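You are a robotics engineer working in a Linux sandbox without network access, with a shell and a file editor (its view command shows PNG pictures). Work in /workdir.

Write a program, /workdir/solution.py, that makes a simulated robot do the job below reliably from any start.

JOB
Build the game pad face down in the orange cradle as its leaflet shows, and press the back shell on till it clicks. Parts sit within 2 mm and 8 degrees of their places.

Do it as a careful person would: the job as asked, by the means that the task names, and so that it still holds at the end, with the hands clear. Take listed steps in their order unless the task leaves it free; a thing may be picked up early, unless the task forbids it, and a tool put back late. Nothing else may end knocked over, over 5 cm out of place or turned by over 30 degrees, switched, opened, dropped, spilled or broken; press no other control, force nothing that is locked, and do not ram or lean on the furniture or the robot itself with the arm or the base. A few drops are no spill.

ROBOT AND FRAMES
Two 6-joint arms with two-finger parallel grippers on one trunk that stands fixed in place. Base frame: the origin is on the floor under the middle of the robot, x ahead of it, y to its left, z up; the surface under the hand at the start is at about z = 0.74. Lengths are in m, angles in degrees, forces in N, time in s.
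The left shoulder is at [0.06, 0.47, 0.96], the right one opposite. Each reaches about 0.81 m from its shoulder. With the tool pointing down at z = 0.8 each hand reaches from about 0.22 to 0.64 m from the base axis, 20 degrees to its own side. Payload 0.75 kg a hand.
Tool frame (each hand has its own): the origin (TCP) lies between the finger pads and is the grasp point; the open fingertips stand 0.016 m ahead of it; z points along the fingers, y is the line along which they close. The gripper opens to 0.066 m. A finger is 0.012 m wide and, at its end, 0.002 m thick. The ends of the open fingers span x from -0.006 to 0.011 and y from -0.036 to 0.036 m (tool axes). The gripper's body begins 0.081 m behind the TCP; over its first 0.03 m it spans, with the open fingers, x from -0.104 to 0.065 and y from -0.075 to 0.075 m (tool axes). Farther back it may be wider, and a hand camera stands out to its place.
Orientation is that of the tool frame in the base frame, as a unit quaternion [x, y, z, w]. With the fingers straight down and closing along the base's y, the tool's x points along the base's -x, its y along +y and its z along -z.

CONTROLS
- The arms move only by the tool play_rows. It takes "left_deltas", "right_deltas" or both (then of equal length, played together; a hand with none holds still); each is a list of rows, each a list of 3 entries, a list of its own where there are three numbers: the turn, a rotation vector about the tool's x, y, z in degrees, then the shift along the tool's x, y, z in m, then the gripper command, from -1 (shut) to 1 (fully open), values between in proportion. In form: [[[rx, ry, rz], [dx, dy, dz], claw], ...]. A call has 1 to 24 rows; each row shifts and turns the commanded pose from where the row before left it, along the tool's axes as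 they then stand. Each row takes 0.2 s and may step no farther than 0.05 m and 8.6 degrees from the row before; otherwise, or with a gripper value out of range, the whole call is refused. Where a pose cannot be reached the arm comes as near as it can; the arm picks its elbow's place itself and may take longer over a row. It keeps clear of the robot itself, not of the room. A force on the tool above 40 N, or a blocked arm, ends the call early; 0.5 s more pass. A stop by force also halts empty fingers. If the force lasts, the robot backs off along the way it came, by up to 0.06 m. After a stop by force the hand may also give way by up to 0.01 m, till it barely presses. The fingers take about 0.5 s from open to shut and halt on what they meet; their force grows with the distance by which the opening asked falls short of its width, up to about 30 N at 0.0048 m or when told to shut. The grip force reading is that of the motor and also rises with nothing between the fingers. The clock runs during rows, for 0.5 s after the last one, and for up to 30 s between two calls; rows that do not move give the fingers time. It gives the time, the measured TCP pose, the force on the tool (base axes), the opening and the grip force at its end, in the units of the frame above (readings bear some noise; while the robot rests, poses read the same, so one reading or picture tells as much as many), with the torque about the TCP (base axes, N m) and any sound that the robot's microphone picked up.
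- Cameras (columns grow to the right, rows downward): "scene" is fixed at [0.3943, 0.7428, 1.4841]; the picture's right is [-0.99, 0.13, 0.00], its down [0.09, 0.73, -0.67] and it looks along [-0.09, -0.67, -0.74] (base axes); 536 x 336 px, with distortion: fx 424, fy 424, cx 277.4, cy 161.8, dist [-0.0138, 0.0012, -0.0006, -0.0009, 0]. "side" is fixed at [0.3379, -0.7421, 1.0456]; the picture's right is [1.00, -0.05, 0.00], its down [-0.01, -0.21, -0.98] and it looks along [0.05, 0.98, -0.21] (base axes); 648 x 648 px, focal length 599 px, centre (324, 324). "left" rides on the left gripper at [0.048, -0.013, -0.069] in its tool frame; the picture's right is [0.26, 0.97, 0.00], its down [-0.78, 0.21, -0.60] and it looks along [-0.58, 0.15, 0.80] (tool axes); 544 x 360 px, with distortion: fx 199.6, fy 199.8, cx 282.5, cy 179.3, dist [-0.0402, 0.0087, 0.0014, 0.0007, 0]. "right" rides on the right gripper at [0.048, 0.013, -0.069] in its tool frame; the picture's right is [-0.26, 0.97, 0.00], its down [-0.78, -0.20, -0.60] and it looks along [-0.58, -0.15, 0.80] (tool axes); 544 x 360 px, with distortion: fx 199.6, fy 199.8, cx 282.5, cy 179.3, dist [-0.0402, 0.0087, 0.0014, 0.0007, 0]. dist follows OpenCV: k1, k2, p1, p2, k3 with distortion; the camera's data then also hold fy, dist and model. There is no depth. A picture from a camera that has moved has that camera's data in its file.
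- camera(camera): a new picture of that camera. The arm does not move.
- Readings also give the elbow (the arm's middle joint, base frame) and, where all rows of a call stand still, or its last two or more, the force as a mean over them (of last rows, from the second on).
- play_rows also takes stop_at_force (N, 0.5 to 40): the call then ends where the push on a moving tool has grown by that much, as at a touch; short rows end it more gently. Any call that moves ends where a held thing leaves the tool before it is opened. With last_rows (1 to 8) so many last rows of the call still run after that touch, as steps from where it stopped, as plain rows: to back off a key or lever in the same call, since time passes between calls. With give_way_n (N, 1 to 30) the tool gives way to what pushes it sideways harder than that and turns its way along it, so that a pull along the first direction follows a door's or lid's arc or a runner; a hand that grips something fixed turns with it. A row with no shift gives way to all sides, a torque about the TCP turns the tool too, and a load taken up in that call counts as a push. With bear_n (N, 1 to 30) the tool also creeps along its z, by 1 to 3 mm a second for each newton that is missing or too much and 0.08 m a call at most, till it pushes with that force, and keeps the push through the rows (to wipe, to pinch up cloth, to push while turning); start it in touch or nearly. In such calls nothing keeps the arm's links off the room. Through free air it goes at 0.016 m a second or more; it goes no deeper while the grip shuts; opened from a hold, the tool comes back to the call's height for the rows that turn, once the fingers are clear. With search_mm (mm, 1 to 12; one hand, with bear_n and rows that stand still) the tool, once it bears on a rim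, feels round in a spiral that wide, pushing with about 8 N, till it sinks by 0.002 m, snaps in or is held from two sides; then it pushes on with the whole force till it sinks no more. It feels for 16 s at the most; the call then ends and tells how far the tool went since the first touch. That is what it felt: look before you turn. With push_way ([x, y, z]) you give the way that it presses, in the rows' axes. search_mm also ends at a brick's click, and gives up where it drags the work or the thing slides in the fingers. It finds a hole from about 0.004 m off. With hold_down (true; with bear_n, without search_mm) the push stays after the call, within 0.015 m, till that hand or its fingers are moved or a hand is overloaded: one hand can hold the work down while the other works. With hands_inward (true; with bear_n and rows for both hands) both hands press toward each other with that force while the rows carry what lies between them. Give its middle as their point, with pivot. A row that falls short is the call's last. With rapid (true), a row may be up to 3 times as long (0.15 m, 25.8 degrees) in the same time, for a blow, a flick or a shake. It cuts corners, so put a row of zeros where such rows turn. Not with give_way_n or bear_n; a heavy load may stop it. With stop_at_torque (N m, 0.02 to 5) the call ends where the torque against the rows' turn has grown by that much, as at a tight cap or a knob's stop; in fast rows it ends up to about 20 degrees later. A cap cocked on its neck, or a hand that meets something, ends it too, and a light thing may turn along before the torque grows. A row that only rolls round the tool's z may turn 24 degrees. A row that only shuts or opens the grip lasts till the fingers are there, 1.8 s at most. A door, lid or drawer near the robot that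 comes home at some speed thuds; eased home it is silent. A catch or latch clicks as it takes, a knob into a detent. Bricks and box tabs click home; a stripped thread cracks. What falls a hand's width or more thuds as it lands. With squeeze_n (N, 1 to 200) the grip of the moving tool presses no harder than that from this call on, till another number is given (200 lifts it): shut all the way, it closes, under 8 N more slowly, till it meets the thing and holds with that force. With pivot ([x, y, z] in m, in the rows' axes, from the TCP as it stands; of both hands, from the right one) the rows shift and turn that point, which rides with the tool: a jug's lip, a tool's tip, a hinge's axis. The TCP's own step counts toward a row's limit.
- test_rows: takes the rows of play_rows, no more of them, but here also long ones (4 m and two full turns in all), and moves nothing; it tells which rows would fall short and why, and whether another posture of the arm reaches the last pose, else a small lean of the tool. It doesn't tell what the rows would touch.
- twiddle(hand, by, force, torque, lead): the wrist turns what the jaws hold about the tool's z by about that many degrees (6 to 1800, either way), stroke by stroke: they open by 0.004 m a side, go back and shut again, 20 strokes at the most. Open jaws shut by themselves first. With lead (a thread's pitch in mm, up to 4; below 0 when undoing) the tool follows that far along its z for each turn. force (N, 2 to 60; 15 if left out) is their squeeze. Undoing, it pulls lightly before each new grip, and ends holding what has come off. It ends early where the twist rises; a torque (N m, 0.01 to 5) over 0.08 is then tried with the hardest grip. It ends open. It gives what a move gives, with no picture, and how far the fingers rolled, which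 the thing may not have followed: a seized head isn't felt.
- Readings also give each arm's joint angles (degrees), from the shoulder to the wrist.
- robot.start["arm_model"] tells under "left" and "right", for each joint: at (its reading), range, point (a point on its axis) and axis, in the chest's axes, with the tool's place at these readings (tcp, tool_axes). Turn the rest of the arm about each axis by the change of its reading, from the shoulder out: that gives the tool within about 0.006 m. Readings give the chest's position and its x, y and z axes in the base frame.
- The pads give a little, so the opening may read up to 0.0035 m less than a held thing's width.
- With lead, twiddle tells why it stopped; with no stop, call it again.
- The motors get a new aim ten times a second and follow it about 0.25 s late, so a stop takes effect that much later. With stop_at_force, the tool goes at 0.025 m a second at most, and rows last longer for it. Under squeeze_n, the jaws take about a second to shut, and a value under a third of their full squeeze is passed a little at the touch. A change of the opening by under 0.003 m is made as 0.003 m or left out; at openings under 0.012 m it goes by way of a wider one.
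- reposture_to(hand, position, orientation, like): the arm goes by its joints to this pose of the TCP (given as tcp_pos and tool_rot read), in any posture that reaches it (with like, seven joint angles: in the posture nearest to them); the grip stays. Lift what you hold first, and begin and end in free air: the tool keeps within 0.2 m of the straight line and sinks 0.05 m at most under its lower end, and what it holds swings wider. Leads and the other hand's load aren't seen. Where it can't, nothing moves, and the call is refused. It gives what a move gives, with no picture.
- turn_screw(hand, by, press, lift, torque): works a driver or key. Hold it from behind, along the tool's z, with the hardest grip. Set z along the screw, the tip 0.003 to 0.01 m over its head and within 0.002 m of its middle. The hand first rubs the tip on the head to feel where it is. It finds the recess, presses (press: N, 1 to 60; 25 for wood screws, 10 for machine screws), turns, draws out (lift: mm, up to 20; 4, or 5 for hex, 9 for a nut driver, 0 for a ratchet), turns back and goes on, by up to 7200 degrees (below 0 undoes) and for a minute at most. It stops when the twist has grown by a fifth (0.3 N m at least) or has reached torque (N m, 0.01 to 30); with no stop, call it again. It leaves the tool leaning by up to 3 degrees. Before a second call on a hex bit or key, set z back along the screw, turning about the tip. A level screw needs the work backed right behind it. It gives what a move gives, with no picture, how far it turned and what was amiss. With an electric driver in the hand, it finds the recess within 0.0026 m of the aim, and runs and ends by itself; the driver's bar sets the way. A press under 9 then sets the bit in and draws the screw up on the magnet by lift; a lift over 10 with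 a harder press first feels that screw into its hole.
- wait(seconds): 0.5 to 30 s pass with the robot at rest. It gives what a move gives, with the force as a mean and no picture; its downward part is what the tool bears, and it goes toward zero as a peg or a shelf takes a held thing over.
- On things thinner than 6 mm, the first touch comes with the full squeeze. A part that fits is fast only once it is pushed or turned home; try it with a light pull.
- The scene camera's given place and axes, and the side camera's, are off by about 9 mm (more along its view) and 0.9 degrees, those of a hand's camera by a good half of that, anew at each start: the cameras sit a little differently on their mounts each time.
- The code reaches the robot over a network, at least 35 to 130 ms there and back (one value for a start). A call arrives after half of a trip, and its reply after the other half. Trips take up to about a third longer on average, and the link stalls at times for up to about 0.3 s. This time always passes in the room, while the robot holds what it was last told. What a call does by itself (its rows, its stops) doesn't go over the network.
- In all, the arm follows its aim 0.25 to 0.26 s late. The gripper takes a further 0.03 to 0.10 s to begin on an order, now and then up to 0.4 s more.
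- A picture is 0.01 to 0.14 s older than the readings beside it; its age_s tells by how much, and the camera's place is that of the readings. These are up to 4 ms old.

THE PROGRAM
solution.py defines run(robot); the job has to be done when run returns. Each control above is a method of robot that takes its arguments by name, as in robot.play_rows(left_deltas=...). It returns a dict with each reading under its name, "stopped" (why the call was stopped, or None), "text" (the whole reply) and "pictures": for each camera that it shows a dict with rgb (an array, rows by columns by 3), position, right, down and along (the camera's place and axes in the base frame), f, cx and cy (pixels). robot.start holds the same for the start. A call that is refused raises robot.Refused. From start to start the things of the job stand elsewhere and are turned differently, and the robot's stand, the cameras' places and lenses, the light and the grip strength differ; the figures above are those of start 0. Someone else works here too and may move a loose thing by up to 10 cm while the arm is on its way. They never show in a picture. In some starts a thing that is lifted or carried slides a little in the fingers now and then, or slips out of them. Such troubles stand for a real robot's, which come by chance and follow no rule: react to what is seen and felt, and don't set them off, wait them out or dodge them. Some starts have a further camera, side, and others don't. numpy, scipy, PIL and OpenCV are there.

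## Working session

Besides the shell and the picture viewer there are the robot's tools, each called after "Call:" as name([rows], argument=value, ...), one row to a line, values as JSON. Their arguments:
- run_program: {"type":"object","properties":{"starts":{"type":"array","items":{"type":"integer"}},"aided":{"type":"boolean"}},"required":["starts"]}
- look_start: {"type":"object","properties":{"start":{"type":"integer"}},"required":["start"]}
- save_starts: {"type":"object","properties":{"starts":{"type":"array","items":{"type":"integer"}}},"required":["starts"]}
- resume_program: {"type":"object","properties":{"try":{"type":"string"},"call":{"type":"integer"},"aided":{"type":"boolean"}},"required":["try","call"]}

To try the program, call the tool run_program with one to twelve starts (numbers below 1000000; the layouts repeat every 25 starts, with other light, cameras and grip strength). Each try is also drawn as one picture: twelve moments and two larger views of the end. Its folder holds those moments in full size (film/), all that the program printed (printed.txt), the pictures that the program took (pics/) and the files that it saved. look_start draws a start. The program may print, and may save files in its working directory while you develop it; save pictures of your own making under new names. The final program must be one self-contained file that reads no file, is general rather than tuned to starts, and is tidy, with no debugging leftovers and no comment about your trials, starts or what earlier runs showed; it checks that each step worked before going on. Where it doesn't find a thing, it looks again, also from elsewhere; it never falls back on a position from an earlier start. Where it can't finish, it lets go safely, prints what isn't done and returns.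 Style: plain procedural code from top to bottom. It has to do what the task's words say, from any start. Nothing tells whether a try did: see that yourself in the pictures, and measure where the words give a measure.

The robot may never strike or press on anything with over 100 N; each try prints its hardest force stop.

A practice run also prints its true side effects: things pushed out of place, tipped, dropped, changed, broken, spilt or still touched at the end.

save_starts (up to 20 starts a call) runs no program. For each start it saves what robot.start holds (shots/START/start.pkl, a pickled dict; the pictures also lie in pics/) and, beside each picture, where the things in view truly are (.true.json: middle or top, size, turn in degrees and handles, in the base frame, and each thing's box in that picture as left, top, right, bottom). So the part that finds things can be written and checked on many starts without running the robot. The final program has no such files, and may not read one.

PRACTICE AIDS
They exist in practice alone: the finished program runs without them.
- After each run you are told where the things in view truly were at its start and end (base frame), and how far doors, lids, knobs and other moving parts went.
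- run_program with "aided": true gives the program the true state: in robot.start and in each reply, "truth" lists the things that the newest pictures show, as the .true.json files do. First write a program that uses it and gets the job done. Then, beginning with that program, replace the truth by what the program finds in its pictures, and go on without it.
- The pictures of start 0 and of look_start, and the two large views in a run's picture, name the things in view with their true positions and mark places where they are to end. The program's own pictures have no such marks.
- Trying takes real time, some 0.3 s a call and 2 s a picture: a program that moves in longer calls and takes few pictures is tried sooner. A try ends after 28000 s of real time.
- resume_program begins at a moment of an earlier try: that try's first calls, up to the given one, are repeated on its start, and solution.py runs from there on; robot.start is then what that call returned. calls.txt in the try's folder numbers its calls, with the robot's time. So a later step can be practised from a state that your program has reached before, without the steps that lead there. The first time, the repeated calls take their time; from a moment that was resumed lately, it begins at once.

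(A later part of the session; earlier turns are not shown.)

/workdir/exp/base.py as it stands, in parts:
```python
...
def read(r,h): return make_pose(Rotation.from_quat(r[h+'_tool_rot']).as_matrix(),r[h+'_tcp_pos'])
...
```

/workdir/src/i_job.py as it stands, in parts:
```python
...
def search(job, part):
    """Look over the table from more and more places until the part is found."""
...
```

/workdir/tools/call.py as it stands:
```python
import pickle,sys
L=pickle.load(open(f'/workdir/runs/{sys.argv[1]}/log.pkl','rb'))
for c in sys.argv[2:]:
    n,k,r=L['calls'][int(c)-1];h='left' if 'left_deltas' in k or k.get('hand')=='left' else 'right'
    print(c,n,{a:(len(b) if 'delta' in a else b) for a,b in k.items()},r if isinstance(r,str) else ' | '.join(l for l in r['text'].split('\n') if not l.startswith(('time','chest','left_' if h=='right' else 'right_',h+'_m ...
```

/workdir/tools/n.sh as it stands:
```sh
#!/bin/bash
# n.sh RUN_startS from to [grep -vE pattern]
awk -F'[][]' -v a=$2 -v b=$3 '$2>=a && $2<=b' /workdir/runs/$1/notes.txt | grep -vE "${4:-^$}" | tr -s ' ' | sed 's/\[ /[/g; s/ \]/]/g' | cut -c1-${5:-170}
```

Call:
run_program(starts=[1,5,6,7,9,10,11,12], aided=true)

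```text
start 1: the program ran to its end; ended at 518 s after 375 calls; force stops 0; side effects: none; picture: runs/019_start1/film.png
truly, at the start (base frame, m): front shell middle [0.358, 0.082, 0.752], turned -96.0 degrees; direction key middle [0.479, 0.237, 0.747], turned -80.0 degrees; pad button middle [0.227, -0.079, 0.747], turned 67.0 degrees; pad button middle [0.455, 0.12, 0.747], turned -156.0 degrees; pad button middle [0.354, -0.24, 0.747], turned 46.0 degrees; pad button middle [0.513, -0.125, 0.747], turned -52.0 degrees; menu key middle [0.323, 0.219, 0.747], turned 103.0 degrees; menu key middle [0.557, 0.007, 0.747], turned 53.0 degrees; direction contact pad middle [0.263, 0.099, 0.75], turned -70.0 degrees; button contact pad middle [0.279, 0.027, 0.75], turned -87.0 degrees; menu contact pad middle [0.247, -0.031, 0.742], turned -111.0 degrees; pad circuit board middle [0.265, -0.186, 0.753], turned -73.0 degrees; back shell middle [0.358, -0.111, 0.748], turned 88.0 degrees; pink cloth middle [0.466, 0.383, 0.759], its own corners [[0.438, 0.345, 0.741], [0.393, 0.415, 0.76], [0.396, 0.358, 0.757], [0.597, 0.32, 0.757]], 23% lying open; leaflet middle [0.729, 0.019, 0.873], turned -77.0 degrees; clock oscillator middle [0.415, -0.375, 0.751], turned -90.0 degrees
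truly, at the end (base frame, m): front shell middle [0.463, -0.065, 0.763], turned -90.0 degrees; direction key middle [0.462, -0.11, 0.755], turned 180.0 degrees; pad button middle [0.472, -0.01, 0.755], turned 176.0 degrees; pad button middle [0.472, -0.03, 0.755], turned 128.0 degrees; pad button middle [0.452, -0.01, 0.755], turned -40.0 degrees; pad button middle [0.453, -0.03, 0.755], turned -10.0 degrees; menu key middle [0.451, -0.075, 0.755], turned -90.0 degrees; menu key middle [0.451, -0.056, 0.755], turned 90.0 degrees; direction contact pad middle [0.462, -0.11, 0.765], turned 90.0 degrees; button contact pad middle [0.462, -0.02, 0.765], turned -90.0 degrees; menu contact pad middle [0.457, -0.065, 0.765], turned -90.0 degrees; pad circuit board middle [0.463, -0.065, 0.772], turned -90.0 degrees; back shell middle [0.463, -0.065, 0.774], turned 90.0 degrees; relay middle [0.415, -0.44, 0.758], turned -90.0 degrees; memory module middle [0.36, -0.535, 0.757], turned -90.0 degrees; clock oscillator middle [0.415, -0.375, 0.751], turned -90.0 degrees

start 5: the program ran to its end; ended at 602 s after 422 calls; force stops 0; side effects: none; picture: runs/019_start5/film.png
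truly, at the start (base frame, m): front shell middle [0.408, 0.096, 0.752], turned -88.0 degrees; direction key middle [0.51, 0.22, 0.747], turned 161.0 degrees; pad button middle [0.478, 0.159, 0.747], turned 6.0 degrees; pad button middle [0.347, -0.184, 0.747], turned -23.0 degrees; pad button middle [0.588, -0.01, 0.747], turned 59.0 degrees; pad button middle [0.62, -0.046, 0.747], turned 71.0 degrees; menu key middle [0.346, 0.267, 0.747], turned 76.0 degrees; menu key middle [0.48, 0.278, 0.747], turned 54.0 degrees; direction contact pad middle [0.324, 0.216, 0.749], turned -88.0 degrees; button contact pad middle [0.414, 0.223, 0.742], turned -84.0 degrees; menu contact pad middle [0.321, 0.12, 0.75], turned -64.0 degrees; pad circuit board middle [0.321, -0.061, 0.753], turned -97.0 degrees; back shell middle [0.428, -0.116, 0.748], turned -87.0 degrees; clock oscillator middle [0.465, -0.275, 0.751], turned -90.0 degrees; program chip middle [0.52, -0.275, 0.749], turned -90.0 degrees; relay middle [0.465, -0.34, 0.758], turned -90.0 degrees
truly, at the end (base frame, m): front shell middle [0.513, 0.036, 0.763], turned -90.0 degrees; direction key middle [0.513, -0.01, 0.755], turned 91.0 degrees; pad button middle [0.523, 0.09, 0.755], turned 32.0 degrees; pad button middle [0.523, 0.071, 0.755], turned 149.0 degrees; pad button middle [0.503, 0.091, 0.755], turned 142.0 degrees; pad button middle [0.503, 0.07, 0.755], turned 91.0 degrees; menu key middle [0.502, 0.026, 0.755], turned -90.0 degrees; menu key middle [0.502, 0.045, 0.755], turned 90.0 degrees; direction contact pad middle [0.513, -0.009, 0.765], turned 90.0 degrees; button contact pad middle [0.512, 0.081, 0.765], turned 90.0 degrees; menu contact pad middle [0.508, 0.035, 0.765], turned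 -89.0 degrees; pad circuit board middle [0.512, 0.036, 0.772], turned -90.0 degrees; back shell middle [0.513, 0.036, 0.774], turned -90.0 degrees; memory module middle [0.41, -0.435, 0.757], turned -90.0 degrees; memory module middle [0.465, -0.435, 0.757], turned -90.0 degrees; relay middle [0.465, -0.34, 0.758], turned -90.0 degrees

start 6: the program ran to its end; ended at 730 s after 478 calls; force stops 1, the hardest at 40 N; side effects: none; picture: runs/019_start6/film.png
truly, at the start (base frame, m): front shell middle [0.535, 0.232, 0.752], turned 21.0 degrees; direction key middle [0.468, 0.078, 0.747], turned -91.0 degrees; pad button middle [0.383, -0.275, 0.747], turned 61.0 degrees; pad button middle [0.54, -0.142, 0.747], turned 48.0 degrees; pad button middle [0.578, -0.097, 0.747], turned 46.0 degrees; pad button middle [0.225, -0.093, 0.747], turned 88.0 degrees; menu key middle [0.224, 0.028, 0.747], turned -74.0 degrees; menu key middle [0.537, -0.003, 0.747], turned -136.0 degrees; direction contact pad middle [0.369, 0.004, 0.742], turned -74.0 degrees; button contact pad middle [0.297, 0.027, 0.748], turned -95.0 degrees; menu contact pad middle [0.254, -0.037, 0.747], turned -100.0 degrees; pad circuit board middle [0.274, -0.167, 0.753], turned -89.0 degrees; back shell middle [0.362, -0.127, 0.748], turned -76.0 degrees; clock oscillator middle [0.415, -0.375, 0.751], turned -90.0 degrees; program chip middle [0.47, -0.375, 0.749], turned -90.0 degrees; relay middle [0.415, -0.44, 0.758], turned -90.0 degrees
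truly, at the end (base frame, m): front shell middle [0.463, -0.065, 0.763], turned -90.0 degrees; direction key middle [0.462, -0.111, 0.755], turned 180.0 degrees; pad button middle [0.472, -0.01, 0.755], turned 125.0 degrees; pad button middle [0.473, -0.03, 0.755], turned 47.0 degrees; pad button middle [0.453, -0.01, 0.755], turned 97.0 degrees; pad button middle [0.452, -0.03, 0.755], turned -14.0 degrees; menu key middle [0.451, -0.075, 0.755], turned 90.0 degrees; menu key middle [0.451, -0.056, 0.755], turned -90.0 degrees; direction contact pad middle [0.463, -0.11, 0.765], turned -90.0 degrees; button contact pad middle [0.462, -0.02, 0.765], turned -90.0 degrees; menu contact pad middle [0.458, -0.065, 0.765], turned -90.0 degrees; pad circuit board middle [0.274, -0.167, 0.753], turned -89.0 degrees; back shell middle [0.362, -0.127, 0.748], turned -76.0 degrees; relay middle [0.415, -0.44, 0.758], turned -90.0 degrees; clock oscillator middle [0.415, -0.375, 0.751], turned -90.0 degrees; memory module middle [0.36, -0.535, 0.757], turned -90.0 degrees
Not done: circuit board

start 7: the program ran to its end; ended at 561 s after 405 calls; force stops 0; side effects: none; picture: runs/019_start7/film.png
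truly, at the start (base frame, m): front shell middle [0.351, 0.158, 0.752], turned 19.0 degrees; direction key middle [0.485, -0.361, 0.747], turned -176.0 degrees; pad button middle [0.209, -0.279, 0.747], turned 161.0 degrees; pad button middle [0.566, -0.163, 0.747], turned -123.0 degrees; pad button middle [0.311, -0.389, 0.747], turned -110.0 degrees; pad button middle [0.583, -0.205, 0.747], turned 19.0 degrees; menu key middle [0.463, 0.038, 0.747], turned 32.0 degrees; menu key middle [0.56, -0.11, 0.747], turned -171.0 degrees; direction contact pad middle [0.357, -0.013, 0.742], turned -128.0 degrees; button contact pad middle [0.359, -0.116, 0.742], turned -96.0 degrees; menu contact pad middle [0.261, -0.094, 0.748], turned -93.0 degrees; pad circuit board middle [0.258, -0.282, 0.753], turned -91.0 degrees; back shell middle [0.346, -0.256, 0.748], turned 94.0 degrees; clock oscillator middle [0.415, -0.475, 0.751], turned -90.0 degrees; program chip middle [0.47, -0.475, 0.749], turned -90.0 degrees; sound chip middle [0.525, -0.5, 0.749], turned -90.0 degrees
truly, at the end (base frame, m): front shell middle [0.463, -0.165, 0.763], turned -90.0 degrees; direction key middle [0.462, -0.21, 0.755], turned -90.0 degrees; pad button middle [0.473, -0.11, 0.755], turned 97.0 degrees; pad button middle [0.472, -0.13, 0.755], turned -100.0 degrees; pad button middle [0.452, -0.11, 0.755], turned 25.0 degrees; pad button middle [0.452, -0.13, 0.755], turned 26.0 degrees; menu key middle [0.451, -0.175, 0.755], turned -90.0 degrees; menu key middle [0.451, -0.156, 0.755], turned 90.0 degrees; direction contact pad middle [0.462, -0.21, 0.765], turned 90.0 degrees; button contact pad middle [0.463, -0.12, 0.765], turned 90.0 degrees; menu contact pad middle [0.457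, -0.165, 0.765], turned -90.0 degrees; pad circuit board middle [0.462, -0.165, 0.772], turned -90.0 degrees; back shell middle [0.463, -0.165, 0.774], turned 90.0 degrees; contact cleaner can middle [0.283, 0.515, 0.792], turned -90.0 degrees; clock oscillator middle [0.415, -0.475, 0.751], turned -90.0 degrees; grease pot middle [0.283, 0.577, 0.765], turned -90.0 degrees

start 9: the program ran to its end; ended at 860 s after 565 calls; force stops 0; side effects: none; picture: runs/019_start9/film.png
truly, at the start (base frame, m): front shell middle [0.431, 0.213, 0.752], turned -134.0 degrees; direction key middle [0.569, 0.163, 0.747], turned 116.0 degrees; pad button middle [0.342, -0.073, 0.747], turned 4.0 degrees; pad button middle [0.577, 0.045, 0.747], turned 65.0 degrees; pad button middle [0.561, -0.104, 0.747], turned -88.0 degrees; pad button middle [0.542, -0.265, 0.747], turned -11.0 degrees; menu key middle [0.602, 0.23, 0.747], turned 141.0 degrees; menu key middle [0.495, -0.207, 0.747], turned -45.0 degrees; direction contact pad middle [0.365, 0.057, 0.742], turned -116.0 degrees; button contact pad middle [0.293, 0.099, 0.748], turned -89.0 degrees; menu contact pad middle [0.26, -0.011, 0.742], turned -82.0 degrees; pad circuit board middle [0.246, -0.161, 0.75], turned -90.0 degrees; back shell middle [0.35, -0.2, 0.748], turned -96.0 degrees; pink cloth middle [0.466, 0.383, 0.759], its own corners [[0.438, 0.345, 0.741], [0.393, 0.415, 0.76], [0.396, 0.358, 0.757], [0.597, 0.32, 0.757]], 23% lying open; clock oscillator middle [0.415, -0.375, 0.751], turned -90.0 degrees; program chip middle [0.47, -0.375, 0.749], turned -90.0 degrees
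truly, at the end (base frame, m): front shell middle [0.463, -0.065, 0.763], turned -90.0 degrees; direction key middle [0.462, -0.11, 0.755], turned 90.0 degrees; pad button middle [0.472, -0.01, 0.755], turned -95.0 degrees; pad button middle [0.473, -0.03, 0.755], turned 62.0 degrees; pad button middle [0.452, -0.01, 0.755], turned -61.0 degrees; pad button middle [0.452, -0.03, 0.755], turned -13.0 degrees; menu key middle [0.452, -0.075, 0.755], turned 90.0 degrees; menu key middle [0.451, -0.056, 0.755], turned -90.0 degrees; direction contact pad middle [0.463, -0.11, 0.765], turned -90.0 degrees; button contact pad middle [0.463, -0.02, 0.765], turned 90.0 degrees; menu contact pad middle [0.458, -0.065, 0.765], turned -90.0 degrees; pad circuit board middle [0.463, -0.065, 0.772], turned -90.0 degrees; back shell middle [0.463, -0.065, 0.774], turned 90.0 degrees; relay middle [0.415, -0.44, 0.758], turned -90.0 degrees; memory module middle [0.36, -0.535, 0.757], turned -90.0 degrees; clock oscillator middle [0.415, -0.375, 0.751], turned -90.0 degrees

start 10: the program ran to its end; ended at 561 s after 398 calls; force stops 0; side effects: none; picture: runs/019_start10/film.png
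truly, at the start (base frame, m): front shell middle [0.365, 0.121, 0.752], turned -84.0 degrees; direction key middle [0.503, 0.241, 0.747], turned 47.0 degrees; pad button middle [0.547, -0.167, 0.747], turned 11.0 degrees; pad button middle [0.473, 0.186, 0.747], turned 175.0 degrees; pad button middle [0.538, -0.095, 0.747], turned -76.0 degrees; pad button middle [0.499, -0.12, 0.747], turned -124.0 degrees; menu key middle [0.56, 0.156, 0.747], turned -169.0 degrees; menu key middle [0.403, 0.353, 0.747], turned 153.0 degrees; direction contact pad middle [0.335, 0.258, 0.742], turned -112.0 degrees; button contact pad middle [0.286, 0.165, 0.742], turned -85.0 degrees; menu contact pad middle [0.255, 0.057, 0.747], turned -93.0 degrees; pad circuit board middle [0.248, -0.063, 0.751], turned -88.0 degrees; back shell middle [0.358, -0.09, 0.748], turned 84.0 degrees; clock oscillator middle [0.415, -0.275, 0.751], turned -90.0 degrees; program chip middle [0.47, -0.275, 0.749], turned -90.0 degrees; relay middle [0.415, -0.34, 0.758], turned -90.0 degrees
truly, at the end (base frame, m): front shell middle [0.463, 0.036, 0.763], turned -90.0 degrees; direction key middle [0.462, -0.009, 0.755], turned -180.0 degrees; pad button middle [0.473, 0.091, 0.755], turned 67.0 degrees; pad button middle [0.473, 0.071, 0.755], turned -3.0 degrees; pad button middle [0.452, 0.091, 0.755], turned -1.0 degrees; pad button middle [0.452, 0.071, 0.755], turned -157.0 degrees; menu key middle [0.451, 0.045, 0.755], turned -90.0 degrees; menu key middle [0.451, 0.026, 0.755], turned 90.0 degrees; direction contact pad middle [0.462, -0.009, 0.765], turned 90.0 degrees; button contact pad middle [0.462, 0.081, 0.765], turned 90.0 degrees; menu contact pad middle [0.458, 0.036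, 0.765], turned -90.0 degrees; pad circuit board middle [0.462, 0.036, 0.772], turned -90.0 degrees; back shell middle [0.463, 0.036, 0.774], turned 90.0 degrees; memory module middle [0.36, -0.435, 0.757], turned -90.0 degrees; memory module middle [0.415, -0.435, 0.757], turned -90.0 degrees; relay middle [0.415, -0.34, 0.758], turned -90.0 degrees

start 11: the program ran to its end; ended at 545 s after 396 calls; force stops 0; side effects: none; picture: runs/019_start11/film.png
truly, at the start (base frame, m): front shell middle [0.394, 0.083, 0.752], turned -102.0 degrees; direction key middle [0.563, -0.011, 0.747], turned -137.0 degrees; pad button middle [0.583, -0.187, 0.747], turned -128.0 degrees; pad button middle [0.486, -0.212, 0.747], turned 83.0 degrees; pad button middle [0.539, -0.083, 0.747], turned -97.0 degrees; pad button middle [0.615, -0.277, 0.747], turned -32.0 degrees; menu key middle [0.525, -0.18, 0.747], turned -94.0 degrees; menu key middle [0.491, 0.07, 0.747], turned -114.0 degrees; direction contact pad middle [0.287, 0.16, 0.742], turned -76.0 degrees; button contact pad middle [0.249, 0.026, 0.748], turned -80.0 degrees; menu contact pad middle [0.266, -0.049, 0.75], turned -86.0 degrees; pad circuit board middle [0.268, -0.2, 0.753], turned -100.0 degrees; back shell middle [0.367, -0.147, 0.748], turned -82.0 degrees; clock oscillator middle [0.415, -0.375, 0.751], turned -90.0 degrees; program chip middle [0.47, -0.375, 0.749], turned -90.0 degrees; relay middle [0.415, -0.44, 0.758], turned -90.0 degrees
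truly, at the end (base frame, m): front shell middle [0.463, -0.065, 0.763], turned -90.0 degrees; direction key middle [0.463, -0.111, 0.755], turned 180.0 degrees; pad button middle [0.472, -0.01, 0.755], turned -76.0 degrees; pad button middle [0.473, -0.03, 0.755], turned -113.0 degrees; pad button middle [0.453, -0.011, 0.755], turned -59.0 degrees; pad button middle [0.452, -0.03, 0.755], turned -15.0 degrees; menu key middle [0.451, -0.056, 0.755], turned -89.0 degrees; menu key middle [0.451, -0.075, 0.755], turned -90.0 degrees; direction contact pad middle [0.462, -0.11, 0.765], turned -91.0 degrees; button contact pad middle [0.463, -0.021, 0.765], turned 90.0 degrees; menu contact pad middle [0.457, -0.065, 0.765], turned -90.0 degrees; pad circuit board middle [0.463, -0.065, 0.772], turned -90.0 degrees; back shell middle [0.463, -0.065, 0.774], turned -90.0 degrees; relay middle [0.415, -0.44, 0.758], turned -90.0 degrees; memory module middle [0.36, -0.535, 0.757], turned -90.0 degrees; clock oscillator middle [0.415, -0.375, 0.751], turned -90.0 degrees

start 12: the program ran to its end; ended at 626 s after 421 calls; force stops 1, the hardest at 40 N; side effects: none; picture: runs/019_start12/film.png
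truly, at the start (base frame, m): front shell middle [0.461, 0.302, 0.752], turned 92.0 degrees; direction key middle [0.541, -0.029, 0.747], turned -41.0 degrees; pad button middle [0.506, -0.112, 0.747], turned 167.0 degrees; pad button middle [0.354, 0.097, 0.747], turned 46.0 degrees; pad button middle [0.377, 0.048, 0.747], turned 2.0 degrees; pad button middle [0.274, -0.178, 0.747], turned 129.0 degrees; menu key middle [0.533, 0.126, 0.747], turned -149.0 degrees; menu key middle [0.441, -0.159, 0.747], turned -54.0 degrees; direction contact pad middle [0.383, 0.254, 0.742], turned -92.0 degrees; button contact pad middle [0.365, 0.176, 0.742], turned -54.0 degrees; menu contact pad middle [0.232, 0.035, 0.742], turned -91.0 degrees; pad circuit board middle [0.298, -0.056, 0.751], turned -92.0 degrees; back shell middle [0.37, -0.068, 0.748], turned -88.0 degrees; pink cloth middle [0.466, 0.483, 0.759], its own corners [[0.438, 0.444, 0.741], [0.393, 0.515, 0.76], [0.396, 0.457, 0.757], [0.597, 0.419, 0.757]], 23% lying open; clock oscillator middle [0.415, -0.275, 0.751], turned -90.0 degrees; program chip middle [0.47, -0.275, 0.749], turned -90.0 degrees
truly, at the end (base frame, m): front shell middle [0.463, 0.035, 0.763], turned -90.0 degrees; direction key middle [0.463, -0.01, 0.755], turned -90.0 degrees; pad button middle [0.473, 0.09, 0.755], turned -111.0 degrees; pad button middle [0.473, 0.07, 0.755], turned 144.0 degrees; pad button middle [0.453, 0.09, 0.755], turned -43.0 degrees; pad button middle [0.452, 0.07, 0.755], turned 131.0 degrees; menu key middle [0.451, 0.026, 0.755], turned 90.0 degrees; menu key middle [0.451, 0.045, 0.755], turned 90.0 degrees; direction contact pad middle [0.462, -0.01, 0.765], turned 90.0 degrees; button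 contact pad middle [0.462, 0.08, 0.765], turned -90.0 degrees; menu contact pad middle [0.458, 0.035, 0.765], turned -90.0 degrees; pad circuit board middle [0.462, 0.035, 0.772], turned -90.0 degrees; back shell middle [0.463, 0.035, 0.774], turned -90.0 degrees; memory module middle [0.36, -0.435, 0.757], turned -90.0 degrees; memory module middle [0.415, -0.435, 0.757], turned -90.0 degrees; relay middle [0.415, -0.34, 0.758], turned -90.0 degrees
```

```bash
cd /workdir; cp -r src exp/src019; cat > tools/sum.py <<'E'
import sys,glob,re
for d in sorted(glob.glob(f'/workdir/runs/{sys.argv[1]}*'),key=lambda d:int(d.split('start')[1])):
    try: T=open(d+'/notes.txt').read()
    except: print(d,'no notes');continue
    o=[]
    for s in re.split(r'(?=^\[\d+\] =====)',T,flags=re.M):
        L=s.strip().split('\n');m=re.match(r'\[(\d+)\] ===== (.*) t',L[0]);name=''.join(w[:3] for w in m[2].split()[::2]) if m else 'survey'
        ev=''
        for l in L:
            n=re.match(r'\[(\d+)\]',l);n=n[1] if n else ''
            for k,c in (('] closed','c'),('] put down','D'),('at gate','g'),('  rub','r'),('SLIPPED','s'),('LOST',f'<LOST{n}>'),('STOP None',f'<reach{n}>'),('FAILED PICK',f'<nopick{n}>'),('MOVED',f'<moved{n}>'),('REFUSED',f'<ref{n}>'),('PRESS','p'),('Traceback','<CRASH>'),('EVENT',f'<{l.split("EVENT")[-1].strip()[:14]} {n}>')):
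                if k in l: ev+=c
            if 'STOP' in l and 'STOP None' not in l: ev+=f'<force{n}>'
            if 'RESULT' in l and ' True' not in l: ev+=f'<no{n}>'
            if 'heard' in l: ev+='('+l.split('heard:')[1].strip()[:12]+')'
        if ev!='cg' and ev: o.append(f"{name}@{m[1] if m else 0}:{ev}")
    r=re.search(r"RINGS \((.*?)\)",T)
    print(d.split('/')[-1],''.join(w[1] for w in r[1].split()) if r else '',' '.join(o),'|',L[-1])
E
python tools/sum.py 019
```

```text
019_start1 otwp firkey@41:cgr seckey@67:cgrr pur@199:cgr menpad@227:cssg dirpad@251:cssgr butpad@276:cgr bac@337:cgrrrrr<no363>p(snap)p | [375] real 535.88 cpu 66.53
019_start5 otwp fro@16:cgrrr dir@93:cgr ora@120:cgr tea@145:cgrrrr whi@178:cgrrrr dirpad@256:cDcg cir@327:csg bac@385:cgrrrrrp(snap)p | [422] real 612.93 cpu 77.63
019_start6 otwp fro@16:c<reach27><reach29>sg firkey@44:cgrrr seckey@73:cgrrrr ora@126:cgr tea@155:cgrrr pur@208:cg<force227> menpad@233:csDcsssgrrrr butpad@316:cssg | [478] real 667.39 cpu 110.05
019_start7 otwp fro@16:cDcg cir@329:cgrr bac@375:cgpp(snap)p | [405] real 551.03 cpu 83.58
019_start9 otwp fro@16:cgrrrrr firkey@46:cgrrrr seckey@81:cDcgrr dir@131:csgrrrrrgrrrrrgrrrrrgrrrrrgrrrrrgrrrrrDcg dirpad@377:cDcgrrrrrgrrrrrgrrrrrg butpad@456:csgrrr cir@487:cDcgr bac@530:csg<no553>p(snap)p | [565] real 831.47 cpu 98.99
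019_start10 otwp fro@16:cgrrr firkey@43:cgr seckey@72:csg dir@98:csg ora@122:cgrrr menpad@233:csDcssg cir@325:cDcg bac@365:cg<no387>p(snap)p | [398] real 560.94 cpu 81.24
019_start11 otwp fro@16:cgr ora@120:cgrrr pur@201:csgrrrr menpad@229:csssgrrr dirpad@255:cDcg butpad@301:csssgrrrrr bac@362:csg<no384>p(snap)p | [396] real 578.93 cpu 79.85
019_start12 otwp dir@93:cgr ora@120:cgrrrrr tea@152:cgr whi@181:cgrrr pur@211:cgrrrrr<force240> menpad@246:csDcssgrrrrr butpad@322:cgr bac@371:cgrrrrrgrrrrr<no408>pp(snap)p | [421] real 711.24 cpu 73.79
```

```bash
cd /workdir && export OMP_NUM_THREADS=1 OPENBLAS_NUM_THREADS=1; python tools/call.py 019_start6 227; tools/n.sh 019_start6 222 232 "track|recog"; python tools/call.py 019_start12 240; tools/n.sh 019_start12 211 243 "track|recog|nudge"; grep "circuit" runs/019_start6/notes.txt | tr -s ' ' | cut -c1-140 | head -14;  tools/n.sh 019_start1 355 375 "nudge"
```

```text
227 play_rows {'right_deltas': 1, 'squeeze_n': 200} right_tcp_pos: [0.456, -0.0302, 0.7865] | right_contact_force: [1.5, 0.8, 0.9] | right_mean force: [-0.29, -1.59, 0.18] | right_gripper_width: 0.0218 | right_joint angles: [42.2, 52.2, 0.0, 62.3, 21.6, 54.6, -55.1] | right joints allow a turn about the tool's z of: [230.0, -120.0] | stops so far: 1, the hardest at 40 N | stopped in row 1 (right hand): the force on the tool passed its limit at 40 N (the readings are from after the stop); the commanded pose is now the measured one
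[222] nudge [0.09 1.32 0.58 0.01 -2. -0.9] miss [-0.23 0.67 0.32]
[224] nudge [0.04 0.53 -0.23 -0.21 -0.1 0.16] miss [-0.15 -0.14 -0.86]
[224] at gate [-0.11 0.25 0.03 -0.26 -0.18 14.54] TRUE [453, -31, 770] y-17 t1
[225] nudge [0.06 0.33 0.32 -0.01 -0.88 -0.16] miss [0. 0.13 0.09]
[225] lower [0.05 0.05 0.03 -0.12 0.14 9.99] [2.8, 2.4, 1.3]
[226] nudge [0.02 0.28 0.06 -0.02 -0.33 -0.04] miss [-0.23 -0.57 -0.17]
[226] lower [-0.3 0.13 0.06 -0.14 -0.65 6.82] [-3.2, -3.7, 1.7]
[227] TEXT play_rows stopped in row 1 (right hand): the force on the tool passed its limit at 40 N (the readings are from after the stop); the commanded pose is now the m
[227] STOP stopped in row 1 (right hand): the force on the tool passed its limit at 40 N (the readings are from after the stop); the commanded pose is now the measured on
[228] nudge [-0.4 -3.46 0.76 -0.49 2.68 0.58] miss [-0.47 -1.99 -3.32]
240 play_rows {'left_deltas': 1, 'squeeze_n': 200} left_tcp_pos: [0.4617, 0.0841, 0.7819] | left_contact_force: [2.9, -1.6, 0.2] | left_mean force: [-4.37, 2.68, 7.52] | left_gripper_width: 0.0221 | left_joint angles: [34.7, 42.8, 0.0, 87.6, 49.6, 35.8, 90.4] | left joints allow a turn about the tool's z of: [260.0, -80.0] | stops so far: 1, the hardest at 40 N | stopped in row 1 (left hand): the force on the tool passed its limit at 40 N (the readings are from after the stop); the commanded pose is now the measured one
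[211] RESULT white button True [-0.26 -0.17 0.04 -0.05 0.09 -0.21] TRUE [452, 90, 755] y-54 t0
[211] ===== purple button t 310.20
[211] plan purple button left (0, 0, 13.4, 0, 15) lean 34 cost 3.07 spot None q [-67. 64. 47. -26. 41. -134.]
[213] plan purple button left (0, 0, 13.4, 0, 15) lean 34 cost 2.62 spot None q [-67. 64. 48. -25. 40. -136.]
[216] plan purple button left (0, 0, 13.4, 0, 15) lean 34 cost 2.70 spot None q [-67. 64. 48. -25. 41. -134.]
[224] closed 13.80 of 15.00 force 33.00 [1.4, -4.4, -2.3]
[231] at gate [-0.09 0.02 0.01 0.38 -0.67 15.8] TRUE [454, 70, 772] y137 t1
[232] lower [0.41 0.26 -0.17 -0.39 1.33 9.46] [-1.5, 2.2, 3.1]
[233] lower [0.3 0.31 -0.15 -0.58 0.89 7.89] [-2.9, 3.5, 4.7]
[234] lower [0.19 0.34 -0.14 -0.85 0.61 7.81] [-3.0, 3.4, 7.1]
[235] rub [0.21 0.17 0.22 -0.34 1. 8.07] [2.9, -6.0, -1.8]
[236] rub [-0.37 0.18 -0.07 -0.16 0.79 8.65] [4.9, -5.4, -1.9]
[237] rub [0.02 0.16 -0.07 -0.55 0.9 8.08] [-3.7, 0.9, 2.6]
[238] rub [0.38 0.33 0.15 -0.91 -0.24 7.64] [-3.8, 1.9, 2.9]
[239] rub [0.04 0.14 -0.57 -0.73 -1.05 7.72] [-3.8, 2.7, 6.5]
[240] TEXT play_rows stopped in row 1 (left hand): the force on the tool passed its limit at 40 N (the readings are from after the stop); the commanded pose is now the me
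[240] STOP stopped in row 1 (left hand): the force on the tool passed its limit at 40 N (the readings are from after the stop); the commanded pose is now the measured one
[12] recognise circuit board s0.93 q0.49 n347 t0.01 d0.45 [ 0.38 -0.51 -0.04 -0.22 -0.43 0.79]
[12] recognise circuit board s0.90 q0.49 n336 t0.01 d0.45 [16.2 -0.51 -0.1 -0.95 0.67 0.69]
[12] recognise circuit board s0.93 q0.50 n347 t0.01 d0.45 [-15.34 -0.51 0.05 -2.13 -0.11 1.21]
[14] track circuit board s0.98 q0.50 n175 t0.01 d0.50 [-1.24 0.39 -0.36 -3.77 0.01 3.55]
[16] track circuit board none
[340] ===== circuit board t 484.70
[340] plan circuit board right (0, 11, 7, 90, 27.8) lean -10 cost 0.51 spot None q [ 57. 25. 119. -16. 32. 70.]
[343] recognise circuit board s0.58 q0.34 n566 t0.00 d0.13 [-0.61 0.28 -0.04 -0.26 -0.28 2.14]
[343] recognise circuit board s0.58 q0.34 n579 t0.00 d0.13 [-16.53 0.3 -0.06 -0.24 0.31 2.12]
[343] recognise circuit board s0.58 q0.34 n572 t0.00 d0.13 [-16.52 -0.63 -7.01 -1.34 -2.15 2.84]
[343] recognise circuit board s0.58 q0.34 n567 t0.00 d0.13 [-0.64 0.28 -0.03 -1.34 -0.58 2.14]
[343] recognise circuit board s0.58 q0.34 n577 t0.00 d0.13 [-16.53 0.3 -0.05 -1.31 0.02 2.2 ]
[343] recognise circuit board s0.58 q0.34 n573 t0.00 d0.13 [-16.5 -0.64 -7.01 -1.92 -1.07 2.52]
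[352] recognise circuit board s0.92 q0.45 n341 t0.01 d0.46 [ 0.23 0.05 0.02 -1.47 -0.55 2.11]
[355] rub [-0.12 0.04 0.13 -0.06 0.84 1.26] [6.0, 6.4, -2.4]
[356] rub [0.33 -0.04 -0.32 0.46 0.51 1.35] [-3.5, -3.8, 2.0]
[357] rub [0.06 0.04 -0.01 1.44 -0.64 1.15] [-2.9, -1.8, 4.4]
[358] rub [0.03 0.2 0.31 1.6 -0.71 1.21] [-1.7, -2.7, 6.5]
[363] track front shell s0.89 q0.33 n233 t0.02 d0.16 [-1.84 0.01 0.14 -1.01 -0.42 -1.05]
[363] track back shell s0.98 q0.71 n626 t0.01 d0.14 [-3.47 -0.06 -0. 1.88 -3.32 5.9]
[363] RESULT back shell False [-3.49 0.08 0.03 0.87 -1.49 2.88] TRUE [463, -65, 775] y90 t0
[365] track front shell s0.95 q0.63 n179 t0.06 d0.17 [1.97 0.16 -0.17 -0.13 0.5 -0.68]
[365] track back shell s0.94 q0.70 n500 t0.01 d0.15 [1.05 -0.37 0.19 -0.47 0.25 1.74]
[365] RESULT back shell True [1.01 -0.37 0.18 -0.33 0.12 1.36] TRUE [463, -65, 775] y90 t0
[368] track back shell s0.96 q0.52 n340 t0.01 d0.13 [-0.95 0.64 -0.31 1.28 -0.51 -0.28]
[370] PRESS 0 12 [-4.9, -6.3, 14.7] [0.7 -0.82 17.07]
[371] TEXT play_rows heard: snap
[371] PRESS 0 18 [-4.6, -5.7, 20.0] [0.93 -1.21 15.91]
[375] real 535.88 cpu 66.53
```

```bash
cd /workdir && wc -l src/*.py && ls runs | tail -20 && ls tools exp
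```

```text
  133 src/a_kin.py
   60 src/b_mesh.py
  140 src/c_models.py
  261 src/d_vision.py
   98 src/e_belief.py
  239 src/f_seeing.py
  232 src/g_moving.py
  115 src/h_plan.py
  407 src/i_job.py
 1685 total
015_start10
016_start1
016_start10
016_start4
016_start7
017_start1
017_start10
017_start5
017_start6
017_start7
017_start9
018_start6
019_start1
019_start10
019_start11
019_start12
019_start5
019_start6
019_start7
019_start9
exp:
base.py
devhooks.py
e1.py
e2.py
e3.py
e4.py
e5.py
e6.py
e7.py
e8.py
he5.pkl
ins1.py
k1.py
k2.py
k3.py
k6left.pkl
k6right.pkl
old_kin.py
old_vision.py
p2.py
p3.py
par.json
pmodels.py
probe.py
refit.py
sh5.pkl
src016
src019
t1.py
t10.py
t11.py
t12.py
t13.py
t14.py
t15.py
t16.py
t2.py
t3.py
t4.py
t5.py
t6.py
t7.py
t8.py
t9.py

tools:
build.py
call.py
dev.py
ed.py
mont.py
n.sh
off.py
relog.py
see.py
sum.py
truth.py
```

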